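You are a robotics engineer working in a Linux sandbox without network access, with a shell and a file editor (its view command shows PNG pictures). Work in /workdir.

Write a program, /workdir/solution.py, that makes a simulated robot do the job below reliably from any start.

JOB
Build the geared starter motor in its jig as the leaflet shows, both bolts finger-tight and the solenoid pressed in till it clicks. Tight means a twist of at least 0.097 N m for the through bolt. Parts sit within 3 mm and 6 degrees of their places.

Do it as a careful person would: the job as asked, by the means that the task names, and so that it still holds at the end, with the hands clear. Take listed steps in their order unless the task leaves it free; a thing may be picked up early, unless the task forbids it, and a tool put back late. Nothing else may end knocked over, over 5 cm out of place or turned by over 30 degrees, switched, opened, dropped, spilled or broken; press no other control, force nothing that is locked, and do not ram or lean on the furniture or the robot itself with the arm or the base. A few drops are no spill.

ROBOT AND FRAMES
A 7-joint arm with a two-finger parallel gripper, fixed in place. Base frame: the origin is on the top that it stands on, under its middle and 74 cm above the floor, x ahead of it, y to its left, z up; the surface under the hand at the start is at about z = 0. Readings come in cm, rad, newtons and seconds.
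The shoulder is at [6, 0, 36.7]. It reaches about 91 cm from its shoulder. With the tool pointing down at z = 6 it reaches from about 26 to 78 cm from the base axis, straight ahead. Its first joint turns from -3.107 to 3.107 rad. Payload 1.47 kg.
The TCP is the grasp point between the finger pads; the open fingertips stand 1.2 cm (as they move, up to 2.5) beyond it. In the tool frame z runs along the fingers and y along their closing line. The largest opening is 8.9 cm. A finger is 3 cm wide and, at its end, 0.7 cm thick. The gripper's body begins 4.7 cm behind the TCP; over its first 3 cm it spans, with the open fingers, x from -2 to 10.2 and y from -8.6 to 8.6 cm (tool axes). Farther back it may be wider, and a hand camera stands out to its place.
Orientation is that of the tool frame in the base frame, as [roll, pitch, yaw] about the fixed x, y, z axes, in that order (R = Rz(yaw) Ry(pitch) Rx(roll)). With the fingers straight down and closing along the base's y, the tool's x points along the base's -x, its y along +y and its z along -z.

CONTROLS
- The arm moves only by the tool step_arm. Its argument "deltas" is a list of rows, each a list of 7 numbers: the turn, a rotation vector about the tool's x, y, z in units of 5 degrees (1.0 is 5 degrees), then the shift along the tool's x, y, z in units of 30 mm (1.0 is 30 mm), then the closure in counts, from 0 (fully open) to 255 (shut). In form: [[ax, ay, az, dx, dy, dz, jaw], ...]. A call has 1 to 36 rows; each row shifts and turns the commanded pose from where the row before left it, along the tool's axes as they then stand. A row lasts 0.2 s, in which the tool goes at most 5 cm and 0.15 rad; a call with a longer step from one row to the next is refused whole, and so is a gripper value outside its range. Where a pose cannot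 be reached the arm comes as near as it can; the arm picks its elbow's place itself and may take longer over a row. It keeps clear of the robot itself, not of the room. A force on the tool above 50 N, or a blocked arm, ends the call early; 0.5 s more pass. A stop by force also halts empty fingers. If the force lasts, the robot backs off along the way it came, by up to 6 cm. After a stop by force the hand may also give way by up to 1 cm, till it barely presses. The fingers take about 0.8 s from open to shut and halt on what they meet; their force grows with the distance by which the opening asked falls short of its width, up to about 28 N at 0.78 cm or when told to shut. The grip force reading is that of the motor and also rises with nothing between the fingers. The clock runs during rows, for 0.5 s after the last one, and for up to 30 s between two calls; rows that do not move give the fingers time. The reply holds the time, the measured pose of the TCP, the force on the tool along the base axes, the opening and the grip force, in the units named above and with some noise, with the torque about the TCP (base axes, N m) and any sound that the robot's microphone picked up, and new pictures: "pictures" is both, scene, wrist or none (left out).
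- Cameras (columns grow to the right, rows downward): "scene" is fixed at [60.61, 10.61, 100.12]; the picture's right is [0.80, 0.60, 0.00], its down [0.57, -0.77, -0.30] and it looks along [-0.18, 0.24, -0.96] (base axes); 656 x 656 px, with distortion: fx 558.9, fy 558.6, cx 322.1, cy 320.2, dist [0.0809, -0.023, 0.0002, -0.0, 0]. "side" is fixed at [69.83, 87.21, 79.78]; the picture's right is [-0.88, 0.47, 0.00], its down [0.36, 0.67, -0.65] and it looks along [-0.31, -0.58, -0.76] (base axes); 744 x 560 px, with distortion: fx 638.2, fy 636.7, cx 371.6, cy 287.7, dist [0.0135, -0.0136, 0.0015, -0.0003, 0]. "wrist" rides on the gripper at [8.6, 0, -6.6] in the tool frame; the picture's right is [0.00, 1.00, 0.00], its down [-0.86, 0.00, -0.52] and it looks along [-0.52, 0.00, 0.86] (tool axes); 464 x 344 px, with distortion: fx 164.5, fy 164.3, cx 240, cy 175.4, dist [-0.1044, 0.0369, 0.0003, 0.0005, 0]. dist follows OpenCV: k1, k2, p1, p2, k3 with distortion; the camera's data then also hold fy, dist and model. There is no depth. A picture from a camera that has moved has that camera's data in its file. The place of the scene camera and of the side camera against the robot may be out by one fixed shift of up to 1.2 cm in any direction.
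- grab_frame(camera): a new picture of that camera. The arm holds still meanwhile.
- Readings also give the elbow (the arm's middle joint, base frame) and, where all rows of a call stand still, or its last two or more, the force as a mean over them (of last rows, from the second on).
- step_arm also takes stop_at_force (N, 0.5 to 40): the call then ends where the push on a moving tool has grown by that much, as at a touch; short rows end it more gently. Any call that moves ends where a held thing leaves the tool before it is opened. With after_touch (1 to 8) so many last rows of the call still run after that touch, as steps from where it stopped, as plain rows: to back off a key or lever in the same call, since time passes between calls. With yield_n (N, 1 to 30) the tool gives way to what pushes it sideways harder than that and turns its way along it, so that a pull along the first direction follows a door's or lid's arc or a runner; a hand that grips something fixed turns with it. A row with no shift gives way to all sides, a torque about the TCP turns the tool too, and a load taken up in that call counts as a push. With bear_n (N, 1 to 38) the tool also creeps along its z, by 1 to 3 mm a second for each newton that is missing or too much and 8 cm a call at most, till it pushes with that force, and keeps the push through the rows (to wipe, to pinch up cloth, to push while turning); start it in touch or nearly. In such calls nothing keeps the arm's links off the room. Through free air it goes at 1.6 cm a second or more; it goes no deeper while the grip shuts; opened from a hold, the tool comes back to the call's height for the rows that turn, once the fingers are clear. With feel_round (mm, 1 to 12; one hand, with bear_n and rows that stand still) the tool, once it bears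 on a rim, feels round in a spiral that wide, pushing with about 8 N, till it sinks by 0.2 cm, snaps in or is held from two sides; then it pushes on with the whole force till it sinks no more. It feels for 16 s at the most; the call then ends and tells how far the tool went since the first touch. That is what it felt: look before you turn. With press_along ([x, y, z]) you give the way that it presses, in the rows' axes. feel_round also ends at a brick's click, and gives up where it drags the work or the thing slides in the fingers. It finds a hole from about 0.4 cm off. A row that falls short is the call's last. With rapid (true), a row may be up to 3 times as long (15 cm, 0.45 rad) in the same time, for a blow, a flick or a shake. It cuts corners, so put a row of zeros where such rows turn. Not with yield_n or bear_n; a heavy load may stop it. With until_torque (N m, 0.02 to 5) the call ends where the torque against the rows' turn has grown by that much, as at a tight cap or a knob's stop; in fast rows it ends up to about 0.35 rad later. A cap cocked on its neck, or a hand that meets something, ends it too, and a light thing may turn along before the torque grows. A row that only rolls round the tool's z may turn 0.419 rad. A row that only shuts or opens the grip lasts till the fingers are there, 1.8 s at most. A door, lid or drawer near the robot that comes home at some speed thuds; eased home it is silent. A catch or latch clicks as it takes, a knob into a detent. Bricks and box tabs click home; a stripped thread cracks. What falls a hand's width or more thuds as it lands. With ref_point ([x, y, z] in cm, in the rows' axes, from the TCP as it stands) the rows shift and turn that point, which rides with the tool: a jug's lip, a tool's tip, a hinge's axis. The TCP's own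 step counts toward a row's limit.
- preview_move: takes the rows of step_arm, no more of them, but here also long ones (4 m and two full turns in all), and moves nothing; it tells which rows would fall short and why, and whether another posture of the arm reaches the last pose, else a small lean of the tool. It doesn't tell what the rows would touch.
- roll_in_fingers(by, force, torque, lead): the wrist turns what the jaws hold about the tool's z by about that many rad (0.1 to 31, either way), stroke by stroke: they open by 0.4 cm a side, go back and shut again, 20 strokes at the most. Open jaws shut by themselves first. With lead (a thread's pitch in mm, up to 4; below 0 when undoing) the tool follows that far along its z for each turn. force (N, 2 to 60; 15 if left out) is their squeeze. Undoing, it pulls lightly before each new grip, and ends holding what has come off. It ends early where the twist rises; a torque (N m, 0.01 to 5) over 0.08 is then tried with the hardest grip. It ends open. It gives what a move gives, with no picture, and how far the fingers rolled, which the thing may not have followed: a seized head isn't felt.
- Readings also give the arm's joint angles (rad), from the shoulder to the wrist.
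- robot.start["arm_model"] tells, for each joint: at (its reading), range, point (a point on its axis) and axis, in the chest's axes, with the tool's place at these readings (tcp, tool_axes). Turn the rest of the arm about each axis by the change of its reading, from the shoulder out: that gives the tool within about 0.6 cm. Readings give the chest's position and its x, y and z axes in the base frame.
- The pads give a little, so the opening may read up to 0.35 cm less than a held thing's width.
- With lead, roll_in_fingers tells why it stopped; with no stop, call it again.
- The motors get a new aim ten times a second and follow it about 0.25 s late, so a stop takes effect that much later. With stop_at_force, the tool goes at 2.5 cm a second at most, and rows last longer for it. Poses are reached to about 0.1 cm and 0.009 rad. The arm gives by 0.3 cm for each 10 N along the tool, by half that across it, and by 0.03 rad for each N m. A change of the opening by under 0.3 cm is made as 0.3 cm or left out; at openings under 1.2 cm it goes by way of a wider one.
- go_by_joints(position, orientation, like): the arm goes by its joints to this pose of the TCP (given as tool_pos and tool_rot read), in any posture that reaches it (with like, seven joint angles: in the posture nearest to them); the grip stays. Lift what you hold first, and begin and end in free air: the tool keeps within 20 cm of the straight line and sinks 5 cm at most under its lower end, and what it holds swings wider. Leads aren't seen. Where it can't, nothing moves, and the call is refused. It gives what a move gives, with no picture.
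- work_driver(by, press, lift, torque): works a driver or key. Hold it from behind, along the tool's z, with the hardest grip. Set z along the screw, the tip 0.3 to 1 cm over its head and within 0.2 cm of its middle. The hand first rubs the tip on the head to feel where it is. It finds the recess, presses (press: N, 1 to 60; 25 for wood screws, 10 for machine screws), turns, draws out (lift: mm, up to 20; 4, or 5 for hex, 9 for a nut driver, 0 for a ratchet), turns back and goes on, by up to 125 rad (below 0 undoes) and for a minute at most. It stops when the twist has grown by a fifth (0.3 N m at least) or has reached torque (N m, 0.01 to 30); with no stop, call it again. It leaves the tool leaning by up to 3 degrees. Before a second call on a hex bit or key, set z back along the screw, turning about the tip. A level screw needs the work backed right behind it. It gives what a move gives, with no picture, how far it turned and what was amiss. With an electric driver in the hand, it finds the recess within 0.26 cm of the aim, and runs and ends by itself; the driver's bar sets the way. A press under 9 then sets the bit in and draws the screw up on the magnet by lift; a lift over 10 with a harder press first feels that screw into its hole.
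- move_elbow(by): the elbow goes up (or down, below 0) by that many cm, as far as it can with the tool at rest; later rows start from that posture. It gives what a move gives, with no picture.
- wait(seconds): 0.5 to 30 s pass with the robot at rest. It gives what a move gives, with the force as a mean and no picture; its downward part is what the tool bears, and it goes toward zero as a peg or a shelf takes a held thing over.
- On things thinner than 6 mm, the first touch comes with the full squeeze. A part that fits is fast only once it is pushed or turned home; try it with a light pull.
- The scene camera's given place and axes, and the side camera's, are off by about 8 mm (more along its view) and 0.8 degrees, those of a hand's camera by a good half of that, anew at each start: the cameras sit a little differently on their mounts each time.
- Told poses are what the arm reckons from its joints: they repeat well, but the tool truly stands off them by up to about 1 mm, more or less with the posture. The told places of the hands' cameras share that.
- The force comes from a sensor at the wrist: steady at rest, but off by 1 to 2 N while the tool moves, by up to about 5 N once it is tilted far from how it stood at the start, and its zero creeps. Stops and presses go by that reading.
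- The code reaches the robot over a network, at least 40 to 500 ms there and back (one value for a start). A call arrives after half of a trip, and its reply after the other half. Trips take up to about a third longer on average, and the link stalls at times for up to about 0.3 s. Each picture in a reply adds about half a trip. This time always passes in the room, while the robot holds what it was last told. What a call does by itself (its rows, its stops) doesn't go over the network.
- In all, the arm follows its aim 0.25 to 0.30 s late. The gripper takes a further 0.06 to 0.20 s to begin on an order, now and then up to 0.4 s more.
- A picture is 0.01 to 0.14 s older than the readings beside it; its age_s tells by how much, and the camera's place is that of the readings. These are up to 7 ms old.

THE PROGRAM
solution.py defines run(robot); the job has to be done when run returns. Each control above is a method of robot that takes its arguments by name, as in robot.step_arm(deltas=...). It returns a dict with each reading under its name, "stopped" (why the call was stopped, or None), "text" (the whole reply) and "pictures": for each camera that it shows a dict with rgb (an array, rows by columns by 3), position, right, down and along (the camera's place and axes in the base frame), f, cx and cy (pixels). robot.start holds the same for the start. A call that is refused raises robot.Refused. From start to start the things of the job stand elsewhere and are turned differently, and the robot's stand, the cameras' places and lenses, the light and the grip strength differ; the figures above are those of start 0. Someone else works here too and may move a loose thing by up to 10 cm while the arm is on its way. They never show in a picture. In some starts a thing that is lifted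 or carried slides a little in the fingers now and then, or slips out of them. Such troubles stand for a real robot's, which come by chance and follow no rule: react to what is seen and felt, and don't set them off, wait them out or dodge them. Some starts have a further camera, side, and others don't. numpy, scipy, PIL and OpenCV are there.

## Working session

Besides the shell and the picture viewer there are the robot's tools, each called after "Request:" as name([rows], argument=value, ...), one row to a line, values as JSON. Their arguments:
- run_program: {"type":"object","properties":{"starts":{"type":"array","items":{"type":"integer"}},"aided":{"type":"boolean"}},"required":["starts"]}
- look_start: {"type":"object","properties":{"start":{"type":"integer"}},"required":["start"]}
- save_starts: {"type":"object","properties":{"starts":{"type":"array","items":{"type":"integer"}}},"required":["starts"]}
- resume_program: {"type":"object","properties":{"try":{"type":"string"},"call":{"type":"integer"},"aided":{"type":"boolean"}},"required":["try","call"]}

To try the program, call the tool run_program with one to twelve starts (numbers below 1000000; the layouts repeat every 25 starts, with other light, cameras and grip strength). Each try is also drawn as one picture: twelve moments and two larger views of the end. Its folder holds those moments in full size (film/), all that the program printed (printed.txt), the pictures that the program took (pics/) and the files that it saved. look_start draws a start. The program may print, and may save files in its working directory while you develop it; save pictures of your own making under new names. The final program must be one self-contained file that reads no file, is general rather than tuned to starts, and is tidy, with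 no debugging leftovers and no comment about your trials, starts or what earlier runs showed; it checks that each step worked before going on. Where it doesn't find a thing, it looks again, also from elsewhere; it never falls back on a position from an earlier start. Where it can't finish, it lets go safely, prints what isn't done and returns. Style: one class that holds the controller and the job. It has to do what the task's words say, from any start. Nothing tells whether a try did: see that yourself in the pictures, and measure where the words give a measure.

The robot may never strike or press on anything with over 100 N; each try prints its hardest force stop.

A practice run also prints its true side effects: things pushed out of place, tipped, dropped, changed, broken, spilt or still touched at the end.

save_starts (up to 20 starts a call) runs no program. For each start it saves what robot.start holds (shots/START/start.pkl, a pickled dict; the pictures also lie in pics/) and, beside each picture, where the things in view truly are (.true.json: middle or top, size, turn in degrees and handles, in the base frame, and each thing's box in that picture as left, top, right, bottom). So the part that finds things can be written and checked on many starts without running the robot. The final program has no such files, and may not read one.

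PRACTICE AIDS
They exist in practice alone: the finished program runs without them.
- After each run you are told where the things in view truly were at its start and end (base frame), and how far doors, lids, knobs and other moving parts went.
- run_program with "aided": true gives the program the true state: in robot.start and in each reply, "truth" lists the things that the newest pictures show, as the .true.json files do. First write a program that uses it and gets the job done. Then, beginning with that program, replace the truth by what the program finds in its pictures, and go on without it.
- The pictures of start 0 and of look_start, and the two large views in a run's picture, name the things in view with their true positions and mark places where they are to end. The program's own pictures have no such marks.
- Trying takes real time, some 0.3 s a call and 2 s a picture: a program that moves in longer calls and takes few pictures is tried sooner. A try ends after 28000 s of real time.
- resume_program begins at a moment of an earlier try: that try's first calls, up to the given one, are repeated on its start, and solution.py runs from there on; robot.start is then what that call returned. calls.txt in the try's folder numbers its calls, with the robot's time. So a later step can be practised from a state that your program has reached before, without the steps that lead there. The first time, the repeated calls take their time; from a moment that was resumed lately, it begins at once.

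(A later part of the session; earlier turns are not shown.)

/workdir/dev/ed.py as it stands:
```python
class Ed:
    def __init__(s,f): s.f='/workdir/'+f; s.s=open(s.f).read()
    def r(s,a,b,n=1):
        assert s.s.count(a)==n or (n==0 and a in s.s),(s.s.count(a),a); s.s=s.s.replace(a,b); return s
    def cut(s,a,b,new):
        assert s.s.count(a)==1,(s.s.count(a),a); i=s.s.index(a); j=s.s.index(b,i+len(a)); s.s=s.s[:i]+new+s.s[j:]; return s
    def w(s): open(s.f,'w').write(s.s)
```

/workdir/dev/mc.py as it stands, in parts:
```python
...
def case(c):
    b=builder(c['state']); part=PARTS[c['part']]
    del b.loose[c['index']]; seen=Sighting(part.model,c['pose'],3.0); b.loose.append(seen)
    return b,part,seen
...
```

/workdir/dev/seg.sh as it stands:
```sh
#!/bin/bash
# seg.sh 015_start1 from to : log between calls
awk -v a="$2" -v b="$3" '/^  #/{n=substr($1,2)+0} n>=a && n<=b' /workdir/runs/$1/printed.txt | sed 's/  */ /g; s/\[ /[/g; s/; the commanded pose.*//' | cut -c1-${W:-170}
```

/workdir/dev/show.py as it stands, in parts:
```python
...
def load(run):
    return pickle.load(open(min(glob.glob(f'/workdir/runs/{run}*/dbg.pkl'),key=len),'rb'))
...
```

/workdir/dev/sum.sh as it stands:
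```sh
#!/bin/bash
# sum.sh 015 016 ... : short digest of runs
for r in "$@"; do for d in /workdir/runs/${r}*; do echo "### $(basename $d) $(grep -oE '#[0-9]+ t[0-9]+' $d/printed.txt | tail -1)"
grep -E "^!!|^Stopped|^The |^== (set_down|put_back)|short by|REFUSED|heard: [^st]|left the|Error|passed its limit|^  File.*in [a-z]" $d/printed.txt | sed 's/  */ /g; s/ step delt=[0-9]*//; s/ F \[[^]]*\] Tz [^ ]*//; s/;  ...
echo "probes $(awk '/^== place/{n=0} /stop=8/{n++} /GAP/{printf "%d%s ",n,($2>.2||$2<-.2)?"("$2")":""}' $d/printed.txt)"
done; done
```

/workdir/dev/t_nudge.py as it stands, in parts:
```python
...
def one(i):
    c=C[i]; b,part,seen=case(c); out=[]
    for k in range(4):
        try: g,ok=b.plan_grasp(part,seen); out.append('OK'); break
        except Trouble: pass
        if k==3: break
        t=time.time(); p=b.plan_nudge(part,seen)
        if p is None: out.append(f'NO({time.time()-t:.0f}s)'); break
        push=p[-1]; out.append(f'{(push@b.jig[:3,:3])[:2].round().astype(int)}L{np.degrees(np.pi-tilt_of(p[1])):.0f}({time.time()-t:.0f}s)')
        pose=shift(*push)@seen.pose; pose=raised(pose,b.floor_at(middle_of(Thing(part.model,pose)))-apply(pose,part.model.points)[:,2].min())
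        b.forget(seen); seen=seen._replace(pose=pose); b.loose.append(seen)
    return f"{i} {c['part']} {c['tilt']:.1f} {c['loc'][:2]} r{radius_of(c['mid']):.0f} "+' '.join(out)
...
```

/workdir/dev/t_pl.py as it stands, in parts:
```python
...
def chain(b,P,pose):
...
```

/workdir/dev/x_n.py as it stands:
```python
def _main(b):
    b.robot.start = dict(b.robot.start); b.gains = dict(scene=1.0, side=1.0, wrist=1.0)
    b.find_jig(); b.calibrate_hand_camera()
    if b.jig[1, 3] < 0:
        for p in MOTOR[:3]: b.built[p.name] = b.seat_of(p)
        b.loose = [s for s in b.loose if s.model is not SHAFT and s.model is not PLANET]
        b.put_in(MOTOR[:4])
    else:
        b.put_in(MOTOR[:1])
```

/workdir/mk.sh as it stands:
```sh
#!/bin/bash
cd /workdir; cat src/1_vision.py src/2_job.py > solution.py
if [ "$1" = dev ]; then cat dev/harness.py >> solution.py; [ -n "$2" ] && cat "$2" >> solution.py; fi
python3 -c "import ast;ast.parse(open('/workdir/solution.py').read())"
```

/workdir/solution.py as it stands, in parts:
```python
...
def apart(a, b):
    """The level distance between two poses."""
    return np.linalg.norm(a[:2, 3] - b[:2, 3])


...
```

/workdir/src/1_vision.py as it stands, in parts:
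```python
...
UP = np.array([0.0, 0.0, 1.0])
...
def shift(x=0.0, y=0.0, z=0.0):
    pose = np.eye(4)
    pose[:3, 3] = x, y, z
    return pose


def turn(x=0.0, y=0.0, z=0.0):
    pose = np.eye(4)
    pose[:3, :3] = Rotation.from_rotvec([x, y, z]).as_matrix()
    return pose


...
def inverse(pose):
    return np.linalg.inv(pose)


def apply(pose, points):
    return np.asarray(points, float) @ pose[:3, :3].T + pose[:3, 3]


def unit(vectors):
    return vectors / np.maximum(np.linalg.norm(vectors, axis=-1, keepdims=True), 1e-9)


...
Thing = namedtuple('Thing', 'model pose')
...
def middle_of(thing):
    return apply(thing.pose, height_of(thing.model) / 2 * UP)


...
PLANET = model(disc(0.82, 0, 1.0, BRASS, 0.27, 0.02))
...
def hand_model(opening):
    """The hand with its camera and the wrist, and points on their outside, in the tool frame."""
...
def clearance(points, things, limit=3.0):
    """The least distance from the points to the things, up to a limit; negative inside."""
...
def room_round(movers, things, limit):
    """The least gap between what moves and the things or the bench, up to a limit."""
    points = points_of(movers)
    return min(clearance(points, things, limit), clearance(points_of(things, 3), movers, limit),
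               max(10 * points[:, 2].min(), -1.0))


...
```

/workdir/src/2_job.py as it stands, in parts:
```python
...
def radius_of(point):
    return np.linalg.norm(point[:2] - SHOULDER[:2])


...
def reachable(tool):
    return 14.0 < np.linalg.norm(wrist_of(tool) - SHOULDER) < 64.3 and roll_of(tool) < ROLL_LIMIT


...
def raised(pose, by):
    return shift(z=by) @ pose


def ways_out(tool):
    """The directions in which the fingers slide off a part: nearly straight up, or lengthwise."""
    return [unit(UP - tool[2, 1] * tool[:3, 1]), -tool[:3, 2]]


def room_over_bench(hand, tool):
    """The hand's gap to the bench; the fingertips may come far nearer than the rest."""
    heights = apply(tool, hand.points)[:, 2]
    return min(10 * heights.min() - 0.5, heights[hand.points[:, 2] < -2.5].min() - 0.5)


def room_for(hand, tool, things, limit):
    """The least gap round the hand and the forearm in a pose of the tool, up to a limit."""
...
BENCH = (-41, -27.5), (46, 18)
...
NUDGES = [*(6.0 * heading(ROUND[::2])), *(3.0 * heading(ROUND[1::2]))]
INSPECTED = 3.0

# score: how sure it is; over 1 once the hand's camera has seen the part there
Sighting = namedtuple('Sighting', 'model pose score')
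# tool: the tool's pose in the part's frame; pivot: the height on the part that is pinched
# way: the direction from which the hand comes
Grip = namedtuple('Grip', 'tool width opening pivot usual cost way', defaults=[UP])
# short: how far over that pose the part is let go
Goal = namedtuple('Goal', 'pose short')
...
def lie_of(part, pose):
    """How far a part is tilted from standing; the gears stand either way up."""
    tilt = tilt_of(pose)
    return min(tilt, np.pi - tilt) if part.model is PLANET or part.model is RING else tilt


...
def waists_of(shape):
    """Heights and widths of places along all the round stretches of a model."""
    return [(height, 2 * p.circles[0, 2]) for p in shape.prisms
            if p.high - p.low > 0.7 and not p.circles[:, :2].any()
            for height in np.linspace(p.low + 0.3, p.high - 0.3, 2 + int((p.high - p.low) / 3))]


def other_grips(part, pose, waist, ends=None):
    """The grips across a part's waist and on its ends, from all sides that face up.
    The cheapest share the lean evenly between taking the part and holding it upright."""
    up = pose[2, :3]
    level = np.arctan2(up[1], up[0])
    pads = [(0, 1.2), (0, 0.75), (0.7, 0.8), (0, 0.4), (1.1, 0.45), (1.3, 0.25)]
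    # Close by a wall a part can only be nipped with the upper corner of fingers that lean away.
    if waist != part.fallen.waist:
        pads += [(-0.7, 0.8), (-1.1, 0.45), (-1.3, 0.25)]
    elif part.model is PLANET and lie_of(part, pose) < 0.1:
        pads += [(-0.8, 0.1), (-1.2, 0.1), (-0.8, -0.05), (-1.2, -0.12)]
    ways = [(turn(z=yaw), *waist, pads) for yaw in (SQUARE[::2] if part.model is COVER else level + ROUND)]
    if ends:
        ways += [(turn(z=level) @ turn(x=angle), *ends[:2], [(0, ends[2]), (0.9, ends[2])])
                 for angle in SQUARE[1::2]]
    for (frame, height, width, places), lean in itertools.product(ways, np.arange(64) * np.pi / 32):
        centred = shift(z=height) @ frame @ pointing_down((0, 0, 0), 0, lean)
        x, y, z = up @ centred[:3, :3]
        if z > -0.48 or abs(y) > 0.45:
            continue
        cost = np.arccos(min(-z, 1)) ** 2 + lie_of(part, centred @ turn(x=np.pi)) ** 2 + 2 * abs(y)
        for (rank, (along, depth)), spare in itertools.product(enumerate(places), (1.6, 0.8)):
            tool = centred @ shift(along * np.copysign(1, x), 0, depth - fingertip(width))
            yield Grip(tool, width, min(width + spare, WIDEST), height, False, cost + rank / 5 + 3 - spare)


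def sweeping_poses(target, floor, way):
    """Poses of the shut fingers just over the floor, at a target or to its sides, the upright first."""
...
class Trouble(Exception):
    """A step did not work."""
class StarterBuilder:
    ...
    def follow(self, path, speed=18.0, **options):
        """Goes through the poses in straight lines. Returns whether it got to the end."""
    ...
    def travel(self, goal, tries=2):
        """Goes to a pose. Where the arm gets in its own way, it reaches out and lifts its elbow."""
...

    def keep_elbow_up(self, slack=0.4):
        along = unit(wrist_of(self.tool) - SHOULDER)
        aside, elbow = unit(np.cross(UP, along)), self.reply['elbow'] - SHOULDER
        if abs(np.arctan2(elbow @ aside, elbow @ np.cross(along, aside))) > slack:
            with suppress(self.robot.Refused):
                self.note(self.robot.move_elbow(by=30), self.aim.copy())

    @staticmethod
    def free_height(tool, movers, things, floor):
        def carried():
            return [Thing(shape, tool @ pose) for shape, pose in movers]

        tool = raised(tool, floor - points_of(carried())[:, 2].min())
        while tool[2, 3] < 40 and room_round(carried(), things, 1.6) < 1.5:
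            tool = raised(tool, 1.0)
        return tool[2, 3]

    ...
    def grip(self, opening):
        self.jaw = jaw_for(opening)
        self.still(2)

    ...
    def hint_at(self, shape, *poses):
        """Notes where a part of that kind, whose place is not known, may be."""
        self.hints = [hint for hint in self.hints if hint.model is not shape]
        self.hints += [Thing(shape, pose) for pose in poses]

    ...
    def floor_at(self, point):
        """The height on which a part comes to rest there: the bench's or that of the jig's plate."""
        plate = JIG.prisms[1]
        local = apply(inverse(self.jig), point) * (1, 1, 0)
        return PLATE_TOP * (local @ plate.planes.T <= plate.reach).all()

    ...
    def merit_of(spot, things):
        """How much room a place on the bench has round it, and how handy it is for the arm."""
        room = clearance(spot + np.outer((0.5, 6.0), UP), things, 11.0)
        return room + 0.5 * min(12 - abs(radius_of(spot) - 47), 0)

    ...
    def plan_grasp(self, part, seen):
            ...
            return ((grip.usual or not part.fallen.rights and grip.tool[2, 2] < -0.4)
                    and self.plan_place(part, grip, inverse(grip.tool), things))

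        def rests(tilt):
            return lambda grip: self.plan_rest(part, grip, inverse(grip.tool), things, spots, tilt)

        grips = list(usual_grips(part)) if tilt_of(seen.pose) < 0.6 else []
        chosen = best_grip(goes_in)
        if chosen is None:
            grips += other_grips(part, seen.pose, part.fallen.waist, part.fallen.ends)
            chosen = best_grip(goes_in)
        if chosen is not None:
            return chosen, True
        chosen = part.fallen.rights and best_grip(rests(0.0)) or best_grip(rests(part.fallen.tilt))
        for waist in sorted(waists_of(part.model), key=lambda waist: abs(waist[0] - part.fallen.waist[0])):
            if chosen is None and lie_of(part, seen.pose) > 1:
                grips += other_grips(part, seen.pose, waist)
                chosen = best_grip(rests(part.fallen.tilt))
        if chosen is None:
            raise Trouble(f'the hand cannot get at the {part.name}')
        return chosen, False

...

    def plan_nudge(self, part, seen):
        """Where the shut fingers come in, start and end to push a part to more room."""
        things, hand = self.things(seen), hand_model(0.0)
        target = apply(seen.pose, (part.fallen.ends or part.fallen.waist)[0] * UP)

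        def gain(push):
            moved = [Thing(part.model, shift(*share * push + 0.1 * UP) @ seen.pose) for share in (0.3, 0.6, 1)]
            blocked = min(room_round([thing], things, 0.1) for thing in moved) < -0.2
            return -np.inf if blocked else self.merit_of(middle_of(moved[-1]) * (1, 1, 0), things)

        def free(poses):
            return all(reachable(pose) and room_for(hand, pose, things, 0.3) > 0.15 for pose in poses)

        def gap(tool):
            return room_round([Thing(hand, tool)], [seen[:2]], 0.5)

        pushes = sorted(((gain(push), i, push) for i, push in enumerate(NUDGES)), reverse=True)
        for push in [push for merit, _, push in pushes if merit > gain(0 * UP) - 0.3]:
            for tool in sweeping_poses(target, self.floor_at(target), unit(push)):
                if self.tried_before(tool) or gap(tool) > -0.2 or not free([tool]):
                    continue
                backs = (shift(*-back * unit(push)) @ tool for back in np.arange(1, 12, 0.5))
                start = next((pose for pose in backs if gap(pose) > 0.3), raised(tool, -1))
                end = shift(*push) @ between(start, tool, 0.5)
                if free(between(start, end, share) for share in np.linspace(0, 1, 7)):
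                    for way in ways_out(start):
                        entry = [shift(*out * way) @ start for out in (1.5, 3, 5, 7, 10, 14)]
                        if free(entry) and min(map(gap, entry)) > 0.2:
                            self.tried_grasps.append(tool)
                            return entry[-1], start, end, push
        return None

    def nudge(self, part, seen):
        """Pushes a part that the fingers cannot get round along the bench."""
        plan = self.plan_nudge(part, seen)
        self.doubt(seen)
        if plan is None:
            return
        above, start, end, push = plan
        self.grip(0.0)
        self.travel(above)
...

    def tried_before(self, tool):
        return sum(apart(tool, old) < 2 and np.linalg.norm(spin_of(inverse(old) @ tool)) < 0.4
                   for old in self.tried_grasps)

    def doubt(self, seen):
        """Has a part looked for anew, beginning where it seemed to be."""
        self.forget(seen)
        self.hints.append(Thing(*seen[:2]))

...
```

```bash
cd /workdir && dev/sum.sh 051 052
```

```text
### 051_start91 #145 t520
INSPECT 35 at [29.5 12.5 1.7] tilt 74 err [-0.1 -0. 0.] 75
GRASP 35 lean 14 w 2.2 in False -73
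== set_down drive shaft 43
SLID drive shaft call 44 [0.43 -0.06 2.27] tilt 138 74
INSPECT 56 False [37. -10. 6.] (array([46.4, -1.9, 1.7]), 75)
INSPECT 66 at [46.4 -1.8 1.7] tilt 75 err [0. -0.1 -0.] 75
GRASP 66 lean -36 w 0.75 in False 0
pick 73 : the fingers did not close on the drive shaft
 #82 t335.1 p [-0.55, 26.87, 14.48] w 8.88 0.0 e 66 [1.719, -0.243, 0.105, 2.92, 0.059, 0.476, -2.039] out of reach, approached as far as the arm can:
INSPECT 86 at [46.1 -1.8 1.7] tilt 76 err [0. -0.1 -0.] 75
GRASP 86 lean 36 w 0.75 in False 0
pick 93 : the fingers did not close on the drive shaft
INSPECT 102 at [46.1 -1.8 1.7] tilt 76 err [-0.1 -0.1 -0.] 75
GRASP 102 lean 15 w 4.3 in False -73
== set_down drive shaft 111
INSPECT 124 at [41.7 -10.1 1.7] tilt 76 err [0. -0.1 -0.] 75
GRASP 124 lean 25 w 4.3 in True -51
SLID drive shaft call 136 [0.4 0.07 0.29] tilt 4 0
SLID drive shaft call 138 [0.19 -0.01 -0.21] tilt 0 0
probes 1(1.02) 
### 052_start87 #145 t584
INSPECT 33 at [13.4 8.5 0.8] tilt 90 err [-0.1 -0. 0.] 90
plan_grasp 33 : the hand cannot get at the planet gear 3
pick 40 : no planet gear 3 was seen where the hand gets at it
 #45 t283.7 p [18.75, -18.66, 20.19] w 8.87 0.0 e 55 [-1.751, -1.025, 0.909, 2.971, 0.84, 1.138, 1.147] out of reach, approached as far as the arm can
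 #50 t291.5 p [19.52, -19.5, 17.27] w 8.87 0.2 e 47 [-3.061, 1.258, 1.892, 2.93, -1.192, 1.326, 2.913] out of reach, approached as far as the arm can:
INSPECT 58 False [13. 6. 1.] (array([12.8, 6.4, 0.8]), 90)
INSPECT 65 at [12.9 6.6 0.8] tilt 90 err [-0.1 0.1 0.] 90
plan_grasp 68 : the hand cannot get at the planet gear 3
pick 74 : no planet gear 3 was seen where the hand gets at it
INSPECT 82 at [12.8 3.4 0.8] tilt 90 err [-0.1 -0.1 0.] 90
plan_grasp 82 : the hand cannot get at the planet gear 3
pick 82 : no planet gear 3 was seen where the hand gets at it
INSPECT 89 at [12.7 3.4 0.8] tilt 90 err [-0.1 -0.1 0.] 90
plan_grasp 89 : the hand cannot get at the planet gear 3
pick 89 : no planet gear 3 was seen where the hand gets at it
 #92 t430.0 p [17.82, -23.47, 29.46] w 8.87 0.0 e 62 [-0.857, -0.747, -0.225, 2.747, -0.169, 1.131, 1.147] out of reach, approached as far as the arm 
INSPECT 106 at [12.8 3.4 0.8] tilt 90 err [-0.1 -0.1 0.] 90
plan_grasp 106 : the hand cannot get at the planet gear 3
pick 106 : no planet gear 3 was seen where the hand gets at it
INSPECT 120 at [12.8 3.4 0.8] tilt 90 err [-0.1 -0.1 0.] 90
plan_grasp 120 : the hand cannot get at the planet gear 3
pick 120 : no planet gear 3 was seen where the hand gets at it
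INSPECT 132 at [12.8 3.4 0.8] tilt 90 err [-0.1 -0.1 0.] 90
plan_grasp 132 : the hand cannot get at the planet gear 3
pick 132 : no planet gear 3 was seen where the hand gets at it
INSPECT 145 at [12.8 3.3 0.8] tilt 90 err [0. -0.1 0.] 90
CRASH
 File "solution.py", line 2267, in run
 File "solution.py", line 2021, in put_in
probes 
```

```bash
cd /workdir && cp src/2_job.py dev/2_job_051.py && python - <<'E'
import sys; sys.path.insert(0,'dev')
from ed import Ed
Ed('src/2_job.py').r('''def other_grips(part, pose, waist, ends=None):
    """The grips across a part's waist and on its ends, from all sides that face up.
    The cheapest share the lean evenly between taking the part and holding it upright."""
    up = pose[2, :3]
''','''def other_grips(part, pose, waist, ends, pads):
    """The grips across a part's waist and on its ends, from all sides that face up.
    The cheapest share the lean evenly between taking the part and holding it upright."""
    up = pose[2, :3]
''').cut("    pads = [(0, 1.2), (0, 0.75)","    ways = [(turn(z=yaw), *waist","").r('''INSPECTED = 3.0
''','''INSPECTED = 3.0
# Places on a finger's pad: from its middle towards its lower corner, and from its tip.
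# Close by a wall a part can only be nipped with the upper corner of fingers that lean away.
PADS = [(0, 1.2), (0, 0.75), (0.7, 0.8), (0, 0.4), (1.1, 0.45), (1.3, 0.25)]
NIPS = [(-0.8, 0.1), (-1.2, 0.1), (-0.8, -0.05), (-1.2, -0.12)]
''').r('''            grips += other_grips(part, seen.pose, part.fallen.waist, part.fallen.ends)
''','''            pads = PADS + NIPS if part.model is PLANET and lie_of(part, seen.pose) < 0.1 else PADS
            grips += other_grips(part, seen.pose, part.fallen.waist, part.fallen.ends, pads)
''').cut("        for waist in sorted(waists_of(part.model)","        if chosen is None:\n            raise Trouble(f'the hand cannot",""
).cut("    def plan_nudge(self","    def tried_before(",'''    def plan_nudge(self, part, seen):
        """How to get a part to more room: by drawing it there with any pinch, or else by a push."""
        things = self.things(seen)

        def gain(move):
            moved = [Thing(part.model, shift(*share * move + 0.1 * UP) @ seen.pose) for share in (0.3, 0.6, 1)]
            blocked = min(room_round([thing], things, 0.1) for thing in moved) < -0.2
            return -np.inf if blocked else self.merit_of(middle_of(moved[-1]) * (1, 1, 0), things)

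        def gap(opening, tool):
            return room_round([Thing(hand_model(opening), tool)], [seen[:2]], 0.5)

        def free(opening, tool, move):
            poses = (shift(*share * move) @ tool for share in (0, 0.12, 0.25, 0.45, 0.7, 1))
            return all(reachable(pose) and room_for(hand_model(opening), pose, things, 0.2) > 0.1
                       for pose in poses)

        def ways_in(opening, tool):
            return [way for way in 12 * np.array(ways_out(tool)) if free(opening, tool, way)
                    and all(gap(opening, shift(*share * way) @ tool) > 0.1 for share in (0, 0.12, 0.25, 0.45))]

        def pinches():
            for waist in waists_of(part.model):
                grips = sorted(other_grips(part, seen.pose, waist, None, PADS + NIPS), key=lambda grip: grip.cost)
                starts = ((grip.opening, seen.pose @ grip.tool) for grip in grips
                          if room_over_bench(hand_model(grip.width), seen.pose @ grip.tool) > 0.1)
                yield from itertools.islice((start for start in starts if ways_in(*start)), 8)

        def pushes(way):
            target = apply(seen.pose, (part.fallen.ends or part.fallen.waist)[0] * UP)
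            for tool in sweeping_poses(target, self.floor_at(target), way):
                if gap(0.0, tool) < -0.2 and free(0.0, tool, way):
                    backs = (shift(*-back * way) @ tool for back in np.arange(1, 12, 0.5))
                    yield 0.0, next((pose for pose in backs if gap(0.0, pose) > 0.3), tool)

        moves = sorted((move for move in NUDGES if gain(move) > gain(0 * UP) - 0.3), key=gain, reverse=True)
        options = itertools.chain(itertools.product(moves, pinches()),
                                  ((move, start) for move in moves for start in pushes(unit(move))))
        for move, (opening, tool) in options:
            if not self.tried_before(tool) and free(opening, tool, move):
                for way in ways_in(opening, tool):
                    if free(opening, shift(*move) @ tool, way):
                        return Nudge(opening, tool, move, way)
        return None

    def nudge(self, part, seen):
        """Slides a part that the hand cannot take up along the bench."""
        plan = self.plan_nudge(part, seen)
        self.doubt(seen)
        if plan is None:
            return
        self.tried_grasps.append(plan.tool)
        self.grip(plan.opening)
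        self.travel(shift(*plan.way) @ plan.tool)
        if self.follow([plan.tool], 2.5, stop_at_force=4):
            self.grip(0.0)
            self.follow([shift(*plan.move) @ plan.tool], 1.5, stop_at_force=10)
            self.grip(plan.opening)
            self.hint_at(part.model, shift(*(self.tool - plan.tool)[:2, 3]) @ seen.pose)
        self.follow([shift(*plan.way) @ self.aim], 8.0)

''').r('''# short: how far over that pose''','''# tool: where the fingers start; move: by how much they slide the part; way: from where they come
Nudge = namedtuple('Nudge', 'opening tool move way')
# short: how far over that pose''').w()
E
sed -i "s/push=p\[-1\]; out.append(f'/push=p.move; b.tried_grasps.append(p.tool); out.append(f'{\"D\" if p.opening else \"P\"}/; s/tilt_of(p\[1\])/tilt_of(p.tool)/" dev/t_nudge.py
time OMP_NUM_THREADS=1 timeout 560 python dev/t_nudge.py 400 403 404 405 7 13 14 30 93 116 137 143 168 186 236 243 267 278 344 360 397 | cut -c1-130
```

```text
21 of 407
400 drive shaft 1.3 [29.6 12.4] r16 D[-6  0]L16(43s) OK
403 drive shaft 1.3 [28.5  7.6] r21 D[-2  2]L6(54s) OK
404 planet gear 3 1.3 [13.4  8.5] r21 D[-5  3]L11(4s) OK
405 planet gear 3 1.3 [27.7 -7.2] r26 P[6 0]L23(12s) OK
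7 through bolt 2 1.5 [12.7 -0.5] r29 NO(15s)
13 end cover 3.1 [-2.  -7.9] r53 P[ 3 -5]L23(24s) OK
14 planet gear 1 1.6 [ 2.6 -5.3] r41 P[-2 -3]L23(33s) P[-4 -4]L23(25s) OK
30 planet gear 2 1.6 [17.  15.2] r47 P[-6 -2]L23(7s) OK
93 planet gear 2 1.6 [-32.1 -14.7] r81 P[5 3]L40(2s) OK
116 planet gear 1 1.6 [12.9 -1.7] r49 P[ 0 -6]L23(11s) P[-1 -3]L23(9s) D[-3 -5]L16(3s) OK
137 through bolt 1 1.5 [-3.  2.] r33 D[ 0 -3]L15(43s) D[ 4 -4]L2(42s) D[ 2 -6]L8(41s) OK
143 solenoid 1.6 [ 6.6 -2.8] r45 D[3 5]L17(98s) D[ 0 -6]L22(58s) D[ 0 -6]L16(78s) OK
168 planet gear 2 1.6 [-4.8 15.1] r29 P[6 0]L23(16s) P[ 3 -1]L23(14s) P[-3 -1]L23(14s) OK
186 brush plate 0.0 [ 6.7 -0.8] r45 P[ 3 -5]L23(1s) P[ 1 -3]L23(1s) P[ 0 -6]L0(0s) OK
236 through bolt 1 1.5 [15.8 10.6] r47 NO(13s)
243 solenoid 1.6 [0.1 5. ] r35 P[3 5]L57(63s) NO(56s)
267 armature 1.6 [18.2 15.9] r19 NO(75s)
real	9m20.012s
user	0m0.424s
sys	0m0.062s
```

```bash
cd /workdir && python - <<'E'
import sys; sys.path.insert(0,'dev')
from ed import Ed
Ed('src/2_job.py').r('''        if self.follow([plan.tool], 2.5, stop_at_force=4):
            self.grip(0.0)
            self.follow([shift(*plan.move) @ plan.tool], 1.5, stop_at_force=10)
''','''        self.follow([plan.tool], 2.5, stop_at_force=4)
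        if self.tool[2, 3] < plan.tool[2, 3] + 0.3:
            self.grip(0.0)
            start = raised(self.aim, 0.1)
            self.follow([start, shift(*plan.move) @ start], 1.5, stop_at_force=10)
''').w()
E
./mk.sh dev dev/x_n.py
```

```text
(no output)
```

Request:
resume_program(try="046_start91", call=41, aided=true)

```text
start 91: the program ran to its end; ended at 1451 s after 384 calls; force stops 0; side effects: starter drive on the floor; picture: runs/053_start91/film.png
truly, at the start (base frame, cm): drive shaft middle [37.9, 15.8, 3.5], turned -153.0 degrees; planet gear middle [34.8, 37.4, 0.5], turned 23.0 degrees; planet gear middle [71.6, 8.8, 0.5], turned 113.0 degrees; planet gear middle [59.5, 44.8, 0.5], turned -8.0 degrees; ring gear middle [50.0, 43.2, 1.2], turned -132.0 degrees; gear shield middle [65.8, 45.9, 0.7], turned -94.0 degrees; armature middle [29.0, 19.7, 7.6], turned -180.0 degrees; field casing middle [60.3, 20.4, 4.1], turned 42.0 degrees; brush plate middle [57.2, 30.1, 0.7], turned 2.0 degrees; end cover middle [77.9, 34.1, 1.6], turned -52.0 degrees; through bolt middle [19.5, 29.2, 6.3], turned -180.0 degrees; through bolt middle [19.5, 22.8, 6.3], turned -180.0 degrees; solenoid middle [29.0, 35.3, 7.9], turned -180.0 degrees
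truly, at the end (base frame, cm): drive shaft middle [52.5, 50.2, -72.3], turned -62.0 degrees; planet gear middle [34.8, 37.4, 0.5], turned 23.0 degrees; planet gear middle [71.6, 8.8, 0.5], turned 113.0 degrees; planet gear middle [59.5, 44.8, 0.5], turned -8.0 degrees; ring gear middle [50.0, 43.2, 1.2], turned -132.0 degrees; gear shield middle [65.8, 45.9, 0.7], turned -94.0 degrees; armature middle [29.0, 19.7, 7.6], turned -180.0 degrees; field casing middle [60.3, 20.4, 4.1], turned 42.0 degrees; brush plate middle [57.2, 30.1, 0.7], turned 2.0 degrees; end cover middle [77.9, 34.1, 1.6], turned -52.0 degrees; through bolt middle [19.5, 29.2, 6.3], turned -180.0 degrees; through bolt middle [19.5, 22.8, 6.3], turned -180.0 degrees; solenoid middle [29.0, 35.3, 7.9], turned -180.0 degrees; scrap tray middle [-16.0, 23.5, 1.8], turned -180.0 degrees; leaflet middle [39.6, -2.5, 13.3], turned -174.0 degrees
```

Request:
resume_program(try="046_start87", call=82, aided=true)

```text
start 87: the program ran to its end; ended at 389 s after 87 calls; force stops 0; side effects: none; picture: runs/054_start87/film.png
truly, at the start (base frame, cm): drive shaft middle [15.9, -33.5, 3.5], turned 161.0 degrees; planet gear middle [38.6, -44.5, 0.5], turned 138.0 degrees; planet gear middle [20.7, -18.1, 0.5], turned 22.0 degrees; planet gear middle [19.2, -42.0, 0.5], turned 176.0 degrees; ring gear middle [26.9, -51.1, 1.2], turned -61.0 degrees; gear shield middle [40.8, -32.2, 0.7], turned 7.0 degrees; armature middle [19.7, -14.0, 7.6], turned 90.0 degrees; field casing middle [17.8, -52.9, 4.1], turned -96.0 degrees; brush plate middle [45.9, -46.3, 0.7], turned -174.0 degrees; end cover middle [33.2, -69.9, 1.6], turned -171.0 degrees; through bolt middle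 [29.2, -4.5, 6.3], turned 90.0 degrees; through bolt middle [22.8, -4.5, 6.3], turned 90.0 degrees; solenoid middle [35.3, -14.0, 7.9], turned 90.0 degrees
truly, at the end (base frame, cm): drive shaft middle [25.0, -31.0, 4.5], turned -149.0 degrees; planet gear middle [25.7, -29.9, 7.5], turned 94.0 degrees; planet gear middle [23.7, -31.1, 7.5], turned 179.0 degrees; planet gear middle [25.7, -32.2, 7.5], turned -153.0 degrees; ring gear middle [26.9, -51.1, 1.2], turned -61.0 degrees; gear shield middle [40.8, -32.2, 0.7], turned 7.0 degrees; armature middle [19.7, -14.0, 7.6], turned 90.0 degrees; field casing middle [17.8, -52.9, 4.1], turned -96.0 degrees; brush plate middle [45.9, -46.3, 0.7], turned -174.0 degrees; end cover middle [33.2, -69.9, 1.6], turned -171.0 degrees; through bolt middle [29.2, -4.5, 6.3], turned 90.0 degrees; through bolt middle [22.8, -4.5, 6.3], turned 90.0 degrees; solenoid middle [35.3, -14.0, 7.9], turned 90.0 degrees; leaflet middle [-0.8, -39.3, 13.3], turned 97.0 degrees
```

```bash
cd /workdir && dev/sum.sh 053 054
```

```text
### 053_start91 #384 t1451
INSPECT 33 at [29.6 12.4 1.7] tilt 74 err [-0.1 -0.1 0.] 75
plan_grasp 33 : the hand cannot get at the drive shaft
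pick 41 : no drive shaft was seen where the hand gets at it
INSPECT 50 at [24. 12.7 1.7] tilt 74 err [-0. -0. 0.] 75
GRASP 50 lean 16 w 4.3 in False 90
== set_down drive shaft 58
 #60 t269.6 p [5.9, 34.91, 11.53] w 1.51 2.4 e 65 stopped in row 32: LEFT
INSPECT 74 False [2. -29. 1.] (array([-6.6, -25.2, -72.3]), 75)
INSPECT 82 False [24. 13. 2.] (array([-6.6, -25.2, -72.3]), 75)
INSPECT 89 False [0. 0. 4.] (array([-6.6, -25.2, -72.3]), 75)
INSPECT 95 False [-3. -2. 3.] (array([-6.6, -25.2, -72.3]), 75)
INSPECT 112 False [1. -5. 2.] (array([-6.6, -25.2, -72.3]), 75)
INSPECT 122 False [-7. -11. 2.] (array([-6.6, -25.2, -72.3]), 75)
INSPECT 129 False [6. -10. 2.] (array([-6.6, -25.2, -72.3]), 75)
INSPECT 137 False [-3. -5. 7.] (array([-6.6, -25.2, -72.3]), 75)
INSPECT 145 False [-3. -0. 7.] (array([-6.6, -25.2, -72.3]), 75)
INSPECT 157 False [-8. 6. 1.] (array([-6.6, -25.2, -72.3]), 75)
INSPECT 167 False [-14. 20. 1.] (array([-6.6, -25.2, -72.3]), 75)
INSPECT 178 False [17. -14. 4.] (array([-6.6, -25.2, -72.3]), 75)
INSPECT 187 False [17. -2. 6.] (array([-6.6, -25.2, -72.3]), 75)
INSPECT 193 False [8. 5. 1.] (array([-6.6, -25.2, -72.3]), 75)
INSPECT 210 False [31. -27. 1.] (array([-6.6, -25.2, -72.3]), 75)
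INSPECT 216 False [23. -26. 1.] (array([-6.6, -25.2, -72.3]), 75)
The drive shaft is not to be seen.
INSPECT 233 False [1. -29. 1.] (array([-6.6, -25.2, -72.3]), 75)
INSPECT 241 False [24. 13. 2.] (array([-6.6, -25.2, -72.3]), 75)
INSPECT 248 False [0. 0. 4.] (array([-6.6, -25.2, -72.3]), 75)
INSPECT 255 False [-3. -2. 3.] (array([-6.6, -25.2, -72.3]), 75)
INSPECT 268 False [-43. 20. 1.] (array([-6.6, -25.2, -72.3]), 75)
INSPECT 283 False [6. -11. 2.] (array([-6.6, -25.2, -72.3]), 75)
INSPECT 289 False [-6. -12. 1.] (array([-6.6, -25.2, -72.3]), 75)
INSPECT 297 False [-3. -5. 7.] (array([-6.6, -25.2, -72.3]), 75)
INSPECT 305 False [-3. -0. 7.] (array([-6.6, -25.2, -72.3]), 75)
INSPECT 315 False [-27. -8. 1.] (array([-6.6, -25.2, -72.3]), 75)
INSPECT 325 False [-8. 6. 1.] (array([-6.6, -25.2, -72.3]), 75)
INSPECT 335 False [-14. 20. 1.] (array([-6.6, -25.2, -72.3]), 75)
INSPECT 345 False [17. -14. 4.] (array([-6.6, -25.2, -72.3]), 75)
INSPECT 354 False [17. -2. 6.] (array([-6.6, -25.2, -72.3]), 75)
INSPECT 360 False [8. 5. 1.] (array([-6.6, -25.2, -72.3]), 75)
INSPECT 380 False [34. -27. 1.] (array([-6.6, -25.2, -72.3]), 75)
probes 
### 054_start87 #87 t389
INSPECT 33 at [13.4 8.5 0.8] tilt 90 err [-0.1 -0. 0.] 90
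plan_grasp 33 : the hand cannot get at the planet gear 3
pick 41 : no planet gear 3 was seen where the hand gets at it
INSPECT 48 at [8.2 11.6 0.8] tilt 90 err [-0. -0. 0.] 90
GRASP 48 lean 6 w 1.6 in False -84
== set_down planet gear 3 57
INSPECT 72 at [31.3 -18. 0.5] tilt 0 err [0. -0. 0.] 180
probes 1 
```

```bash
cd /workdir; dev/seg.sh 053_start91 54 60 | cut -c1-170; cat > dev/t_spot.py <<'E'
exec(open('/workdir/dev/mc.py').read())
from multiprocessing import Pool
C=[c for c in pickle.load(open('/workdir/dev/mc.pkl','rb')) if c['res']=='rest'][:70]
def one(c):
    b,part,seen=case(c); things=b.things(seen); out=[]
    spots=apply(b.jig,[(x,y,0) for x in range(-32,41,4) for y in range(-18,7,4)])*(1,1,0)
    loc=apply(inverse(b.jig),spots); room=np.array([clearance(s+np.outer((0.5,6.0),UP),things,11.0) for s in spots])
    handy=np.array([0.5*min(12-abs(radius_of(s)-47),0) for s in spots]); dist=np.linalg.norm(spots[:,:2]-c['mid'][:2],axis=1)
    for cap,wd,we in ((11,20,0),(11,10,.25),(9,10,.25),(8,8,.3),(7,8,.3)):
        i=np.argmax(np.minimum(room,cap)+handy-dist/wd+we*np.minimum(loc[:,1]+8,0)); out.append((room[i],dist[i],loc[i,1],loc[i,1]<-15,loc[i,0]>20))
    return out
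R=np.array([one(c) for c in C]); np.set_printoptions(precision=2); print('room dist y nearEdge pastRacks'); print(R.mean(0)); print(R[:,:,0].min(0))
E
OMP_NUM_THREADS=1 python dev/t_spot.py
```

```text
 #54 t256.0 step delt=17 stop=5 p [20.73, 13.32, 3.91] F [0.1, -0.2, 0.6] Tz 0.0 w 5.88 0.0 e 63
 #55 t256.8 step delt=1 pict=wrist p [20.73, 13.31, 3.9] F [-0.1, -0.2, 0.6] Tz 0.0 w 5.88 0.0 e 63
 fit drive shaft 0.65 [24.22 9.8 0.83 -53.15 -51.28 -162.6 ] d [0. -0.01 0.05] truth [22.0, 12.2, 1.7] foot -2.0 yaw -143.0 tilt 75
 #56 t258.5 step delt=2 p [20.82, 13.36, 3.89] F [-0.6, -3.0, 12.1] Tz -0.01 w 4.37 27.7 e 63
 #57 t259.2 step delt=1 pict=wrist p [20.82, 13.35, 3.89] F [0.8, -0.3, -0.1] Tz 0.0 w 4.37 27.1 e 63
 fit drive shaft 0.58 [24.28 9.87 0.83 -52.37 -52.12 -162.09] d [0.01 0.02 0. ] truth [22.0, 12.1, 1.7] foot -2.0 yaw -143.0 tilt 75
 #58 t261.4 step delt=6 p [21.9, 12.1, 9.71] F [0.3, -0.4, -2.5] Tz 0.0 w 4.37 27.1 e 66
== set_down drive shaft after call 58
 #59 t262.2 step delt=1 pict=wrist p [21.85, 12.09, 9.67] F [0.5, 0.1, -3.0] Tz 0.01 w 4.37 27.2 e 66
 fit drive shaft 0.66 [25.37 8.56 6.68 -53.06 -52.59 -162.16] d [0.07 -0.03 0.06] truth [23.1, 10.9, 7.5] foot 3.8 yaw -143.0 tilt 75
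 fit drive shaft 0.73 [25.48 8.46 6.59 -53.39 -52.91 -162.22] d [0.09 -0.05 -0.17] truth [23.1, 10.9, 7.5] foot 3.8 yaw -143.0 tilt 75
 in hand [-5.62 -0.04 -1.5 -0.5 90.68 63.59]
 #60 t269.6 step delt=32 p [5.9, 34.91, 11.53] F [-0.1, 0.2, 0.4] Tz 0.02 w 1.51 2.4 e 65 stopped in row 32: the held thing left the tool
!! TROUBLE in set_down 60 : the arm was stopped on its way
Trying again, as the arm was stopped on its way.
== recover after call 60
room dist y nearEdge pastRacks
[[ 10.08  22.88 -12.74   0.53   0.24]
 [  9.64  19.81  -8.11   0.1    0.09]
 [  9.07  17.89  -7.66   0.1    0.04]
 [  7.73  14.51  -6.46   0.1    0.06]
 [  7.35  13.34  -6.97   0.14   0.06]]
[3.99 3.   3.   1.84 1.84]
```

```bash
cd /workdir && python - <<'E'
import sys; sys.path.insert(0,'dev')
from ed import Ed
Ed('src/2_job.py').cut('''    @staticmethod
    def merit_of(''','''    @staticmethod
    def plan_rest(''','''    def merit_of(self, spot, things):
        """A place on the bench is good with room round it, in easy reach and away from the edge."""
        room = clearance(spot + np.outer((0.5, 6.0), UP), things, 10.5)
        edge = apply(inverse(self.jig), spot)[1] - BENCH[0][1]
        return room + min(12 - abs(radius_of(spot) - 47), 0) / 2 + min(edge, 20) / 4

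    def free_spots(self, things, near):
        """Good places on the bench, not far from a pose."""
        grid = [(x, y, 0) for x in range(-32, 41, 4) for y in range(-18, 7, 4)]
        return sorted(apply(self.jig, grid) * (1, 1, 0),
                      key=lambda spot: apart(shift(*spot), near) / 10 - self.merit_of(spot, things))[:8]

''').r('''            moved = [Thing(part.model, shift(*share * move + 0.1 * UP) @ seen.pose) for share in (0.3, 0.6, 1)]
''','''            moved = [Thing(part.model, shift(*share * move + 0.1 * UP) @ seen.pose)
                     for share in (0.3, 0.6, 1)]
''').r('''            return [way for way in 12 * np.array(ways_out(tool)) if free(opening, tool, way)
                    and all(gap(opening, shift(*share * way) @ tool) > 0.1 for share in (0, 0.12, 0.25, 0.45))]
''','''            return [way for way in 12 * np.array(ways_out(tool)) if free(opening, tool, way)
                    and all(gap(opening, pose) > 0.1 for pose in along(tool, way))]
''').r('''        def free(opening, tool, move):
            poses = (shift(*share * move) @ tool for share in (0, 0.12, 0.25, 0.45, 0.7, 1))
            return all(reachable(pose) and room_for(hand_model(opening), pose, things, 0.2) > 0.1
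                       for pose in poses)
''','''        def along(tool, move):
            return (shift(*share * move) @ tool for share in (0, 0.12, 0.25, 0.45, 0.7, 1))

        def free(opening, tool, move):
            return all(reachable(pose) and room_for(hand_model(opening), pose, things, 0.2) > 0.1
                       for pose in along(tool, move))
''').r('''                grips = sorted(other_grips(part, seen.pose, waist, None, PADS + NIPS), key=lambda grip: grip.cost)
''','''                grips = sorted(other_grips(part, seen.pose, waist, None, PADS + NIPS),
                               key=lambda grip: grip.cost)
''').w()
E
./mk.sh; awk 'length>108{print FILENAME": "FNR}' solution.py; cat dev/x_drop3.py; cat > dev/x_drop4.py <<'E'
E
cat dev/x_drop2.py | head -5; ./mk.sh dev; grep -c "left the" runs/0{29,39}_*/printed.txt | grep -v ":0" | tr '\n' ' '
```

```text
# dev only: lets go of some parts in the carry, to practise the recovery
_P = {'default': 0.0, 'field casing': 1.0, 'end cover': 0.4, 'brush plate': 0.4, 'ring gear': 0.3}
class _Dropper:
    def __init__(s, r, b): s.r = r; s.b = b; s.start = r.start; s.Refused = r.Refused; s.rng = None; s.plan = {}
    def __getattr__(s, n): return getattr(s.r, n)
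    def step_arm(s, deltas, **k):
        b = s.b
        if b.held and not k and len(deltas) > 3 and b.held.name not in s.plan and _G.get('placing'):
            s.rng = s.rng or np.random.default_rng(int(abs(b.jig[0, 3]) * 1e4))
            s.plan[b.held.name] = 1
            if s.rng.random() < _P.get(b.held.name.rstrip(' 123'), _P['default']):
                i = int(s.rng.integers(len(deltas) // 3, len(deltas))); jaw = jaw_for(b.opening + 2.5)
                print('!! DROPPING', b.held.name, 'call', _G['n'] + 1, 'row', i, 'of', len(deltas))
                s.r.step_arm(deltas=[r if j < i else r[:6] + [jaw] for j, r in enumerate(deltas)][:i + 3] + [[0] * 6 + [jaw]] * 2)
                o = s.r.step_arm(deltas=[[0] * 6 + [255]] * 2); o['stopped'] = 'left'
                return o
        return s.r.step_arm(deltas=deltas, **k)
_wrapm('place', before=lambda *a: _G.update(placing=1)); _wrapm('pick', before=lambda *a: _G.update(placing=0))
def _main(b):
    b.robot = _Dropper(b.robot, b); b.work()

# dev only: lets go of some parts in the carry, to practise the recovery
_P = dict(default=0.35)
class _Dropper:
    def __init__(s, r, b): s.r = r; s.b = b; s.start = r.start; s.Refused = r.Refused; s.rng = None; s.plan = {}
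runs/029_start53/printed.txt:3 runs/029_start55/printed.txt:2 runs/029_start58/printed.txt:2 runs/029_start59/printed.txt:1 runs/029_start60/printed.txt:1 runs/039_start75/printed.txt:3 runs/039_start79/printed.txt:4 runs/039_start81/printed.txt:2 runs/039_start82/printed.txt:2 runs/039_start84/printed.txt:2 
```

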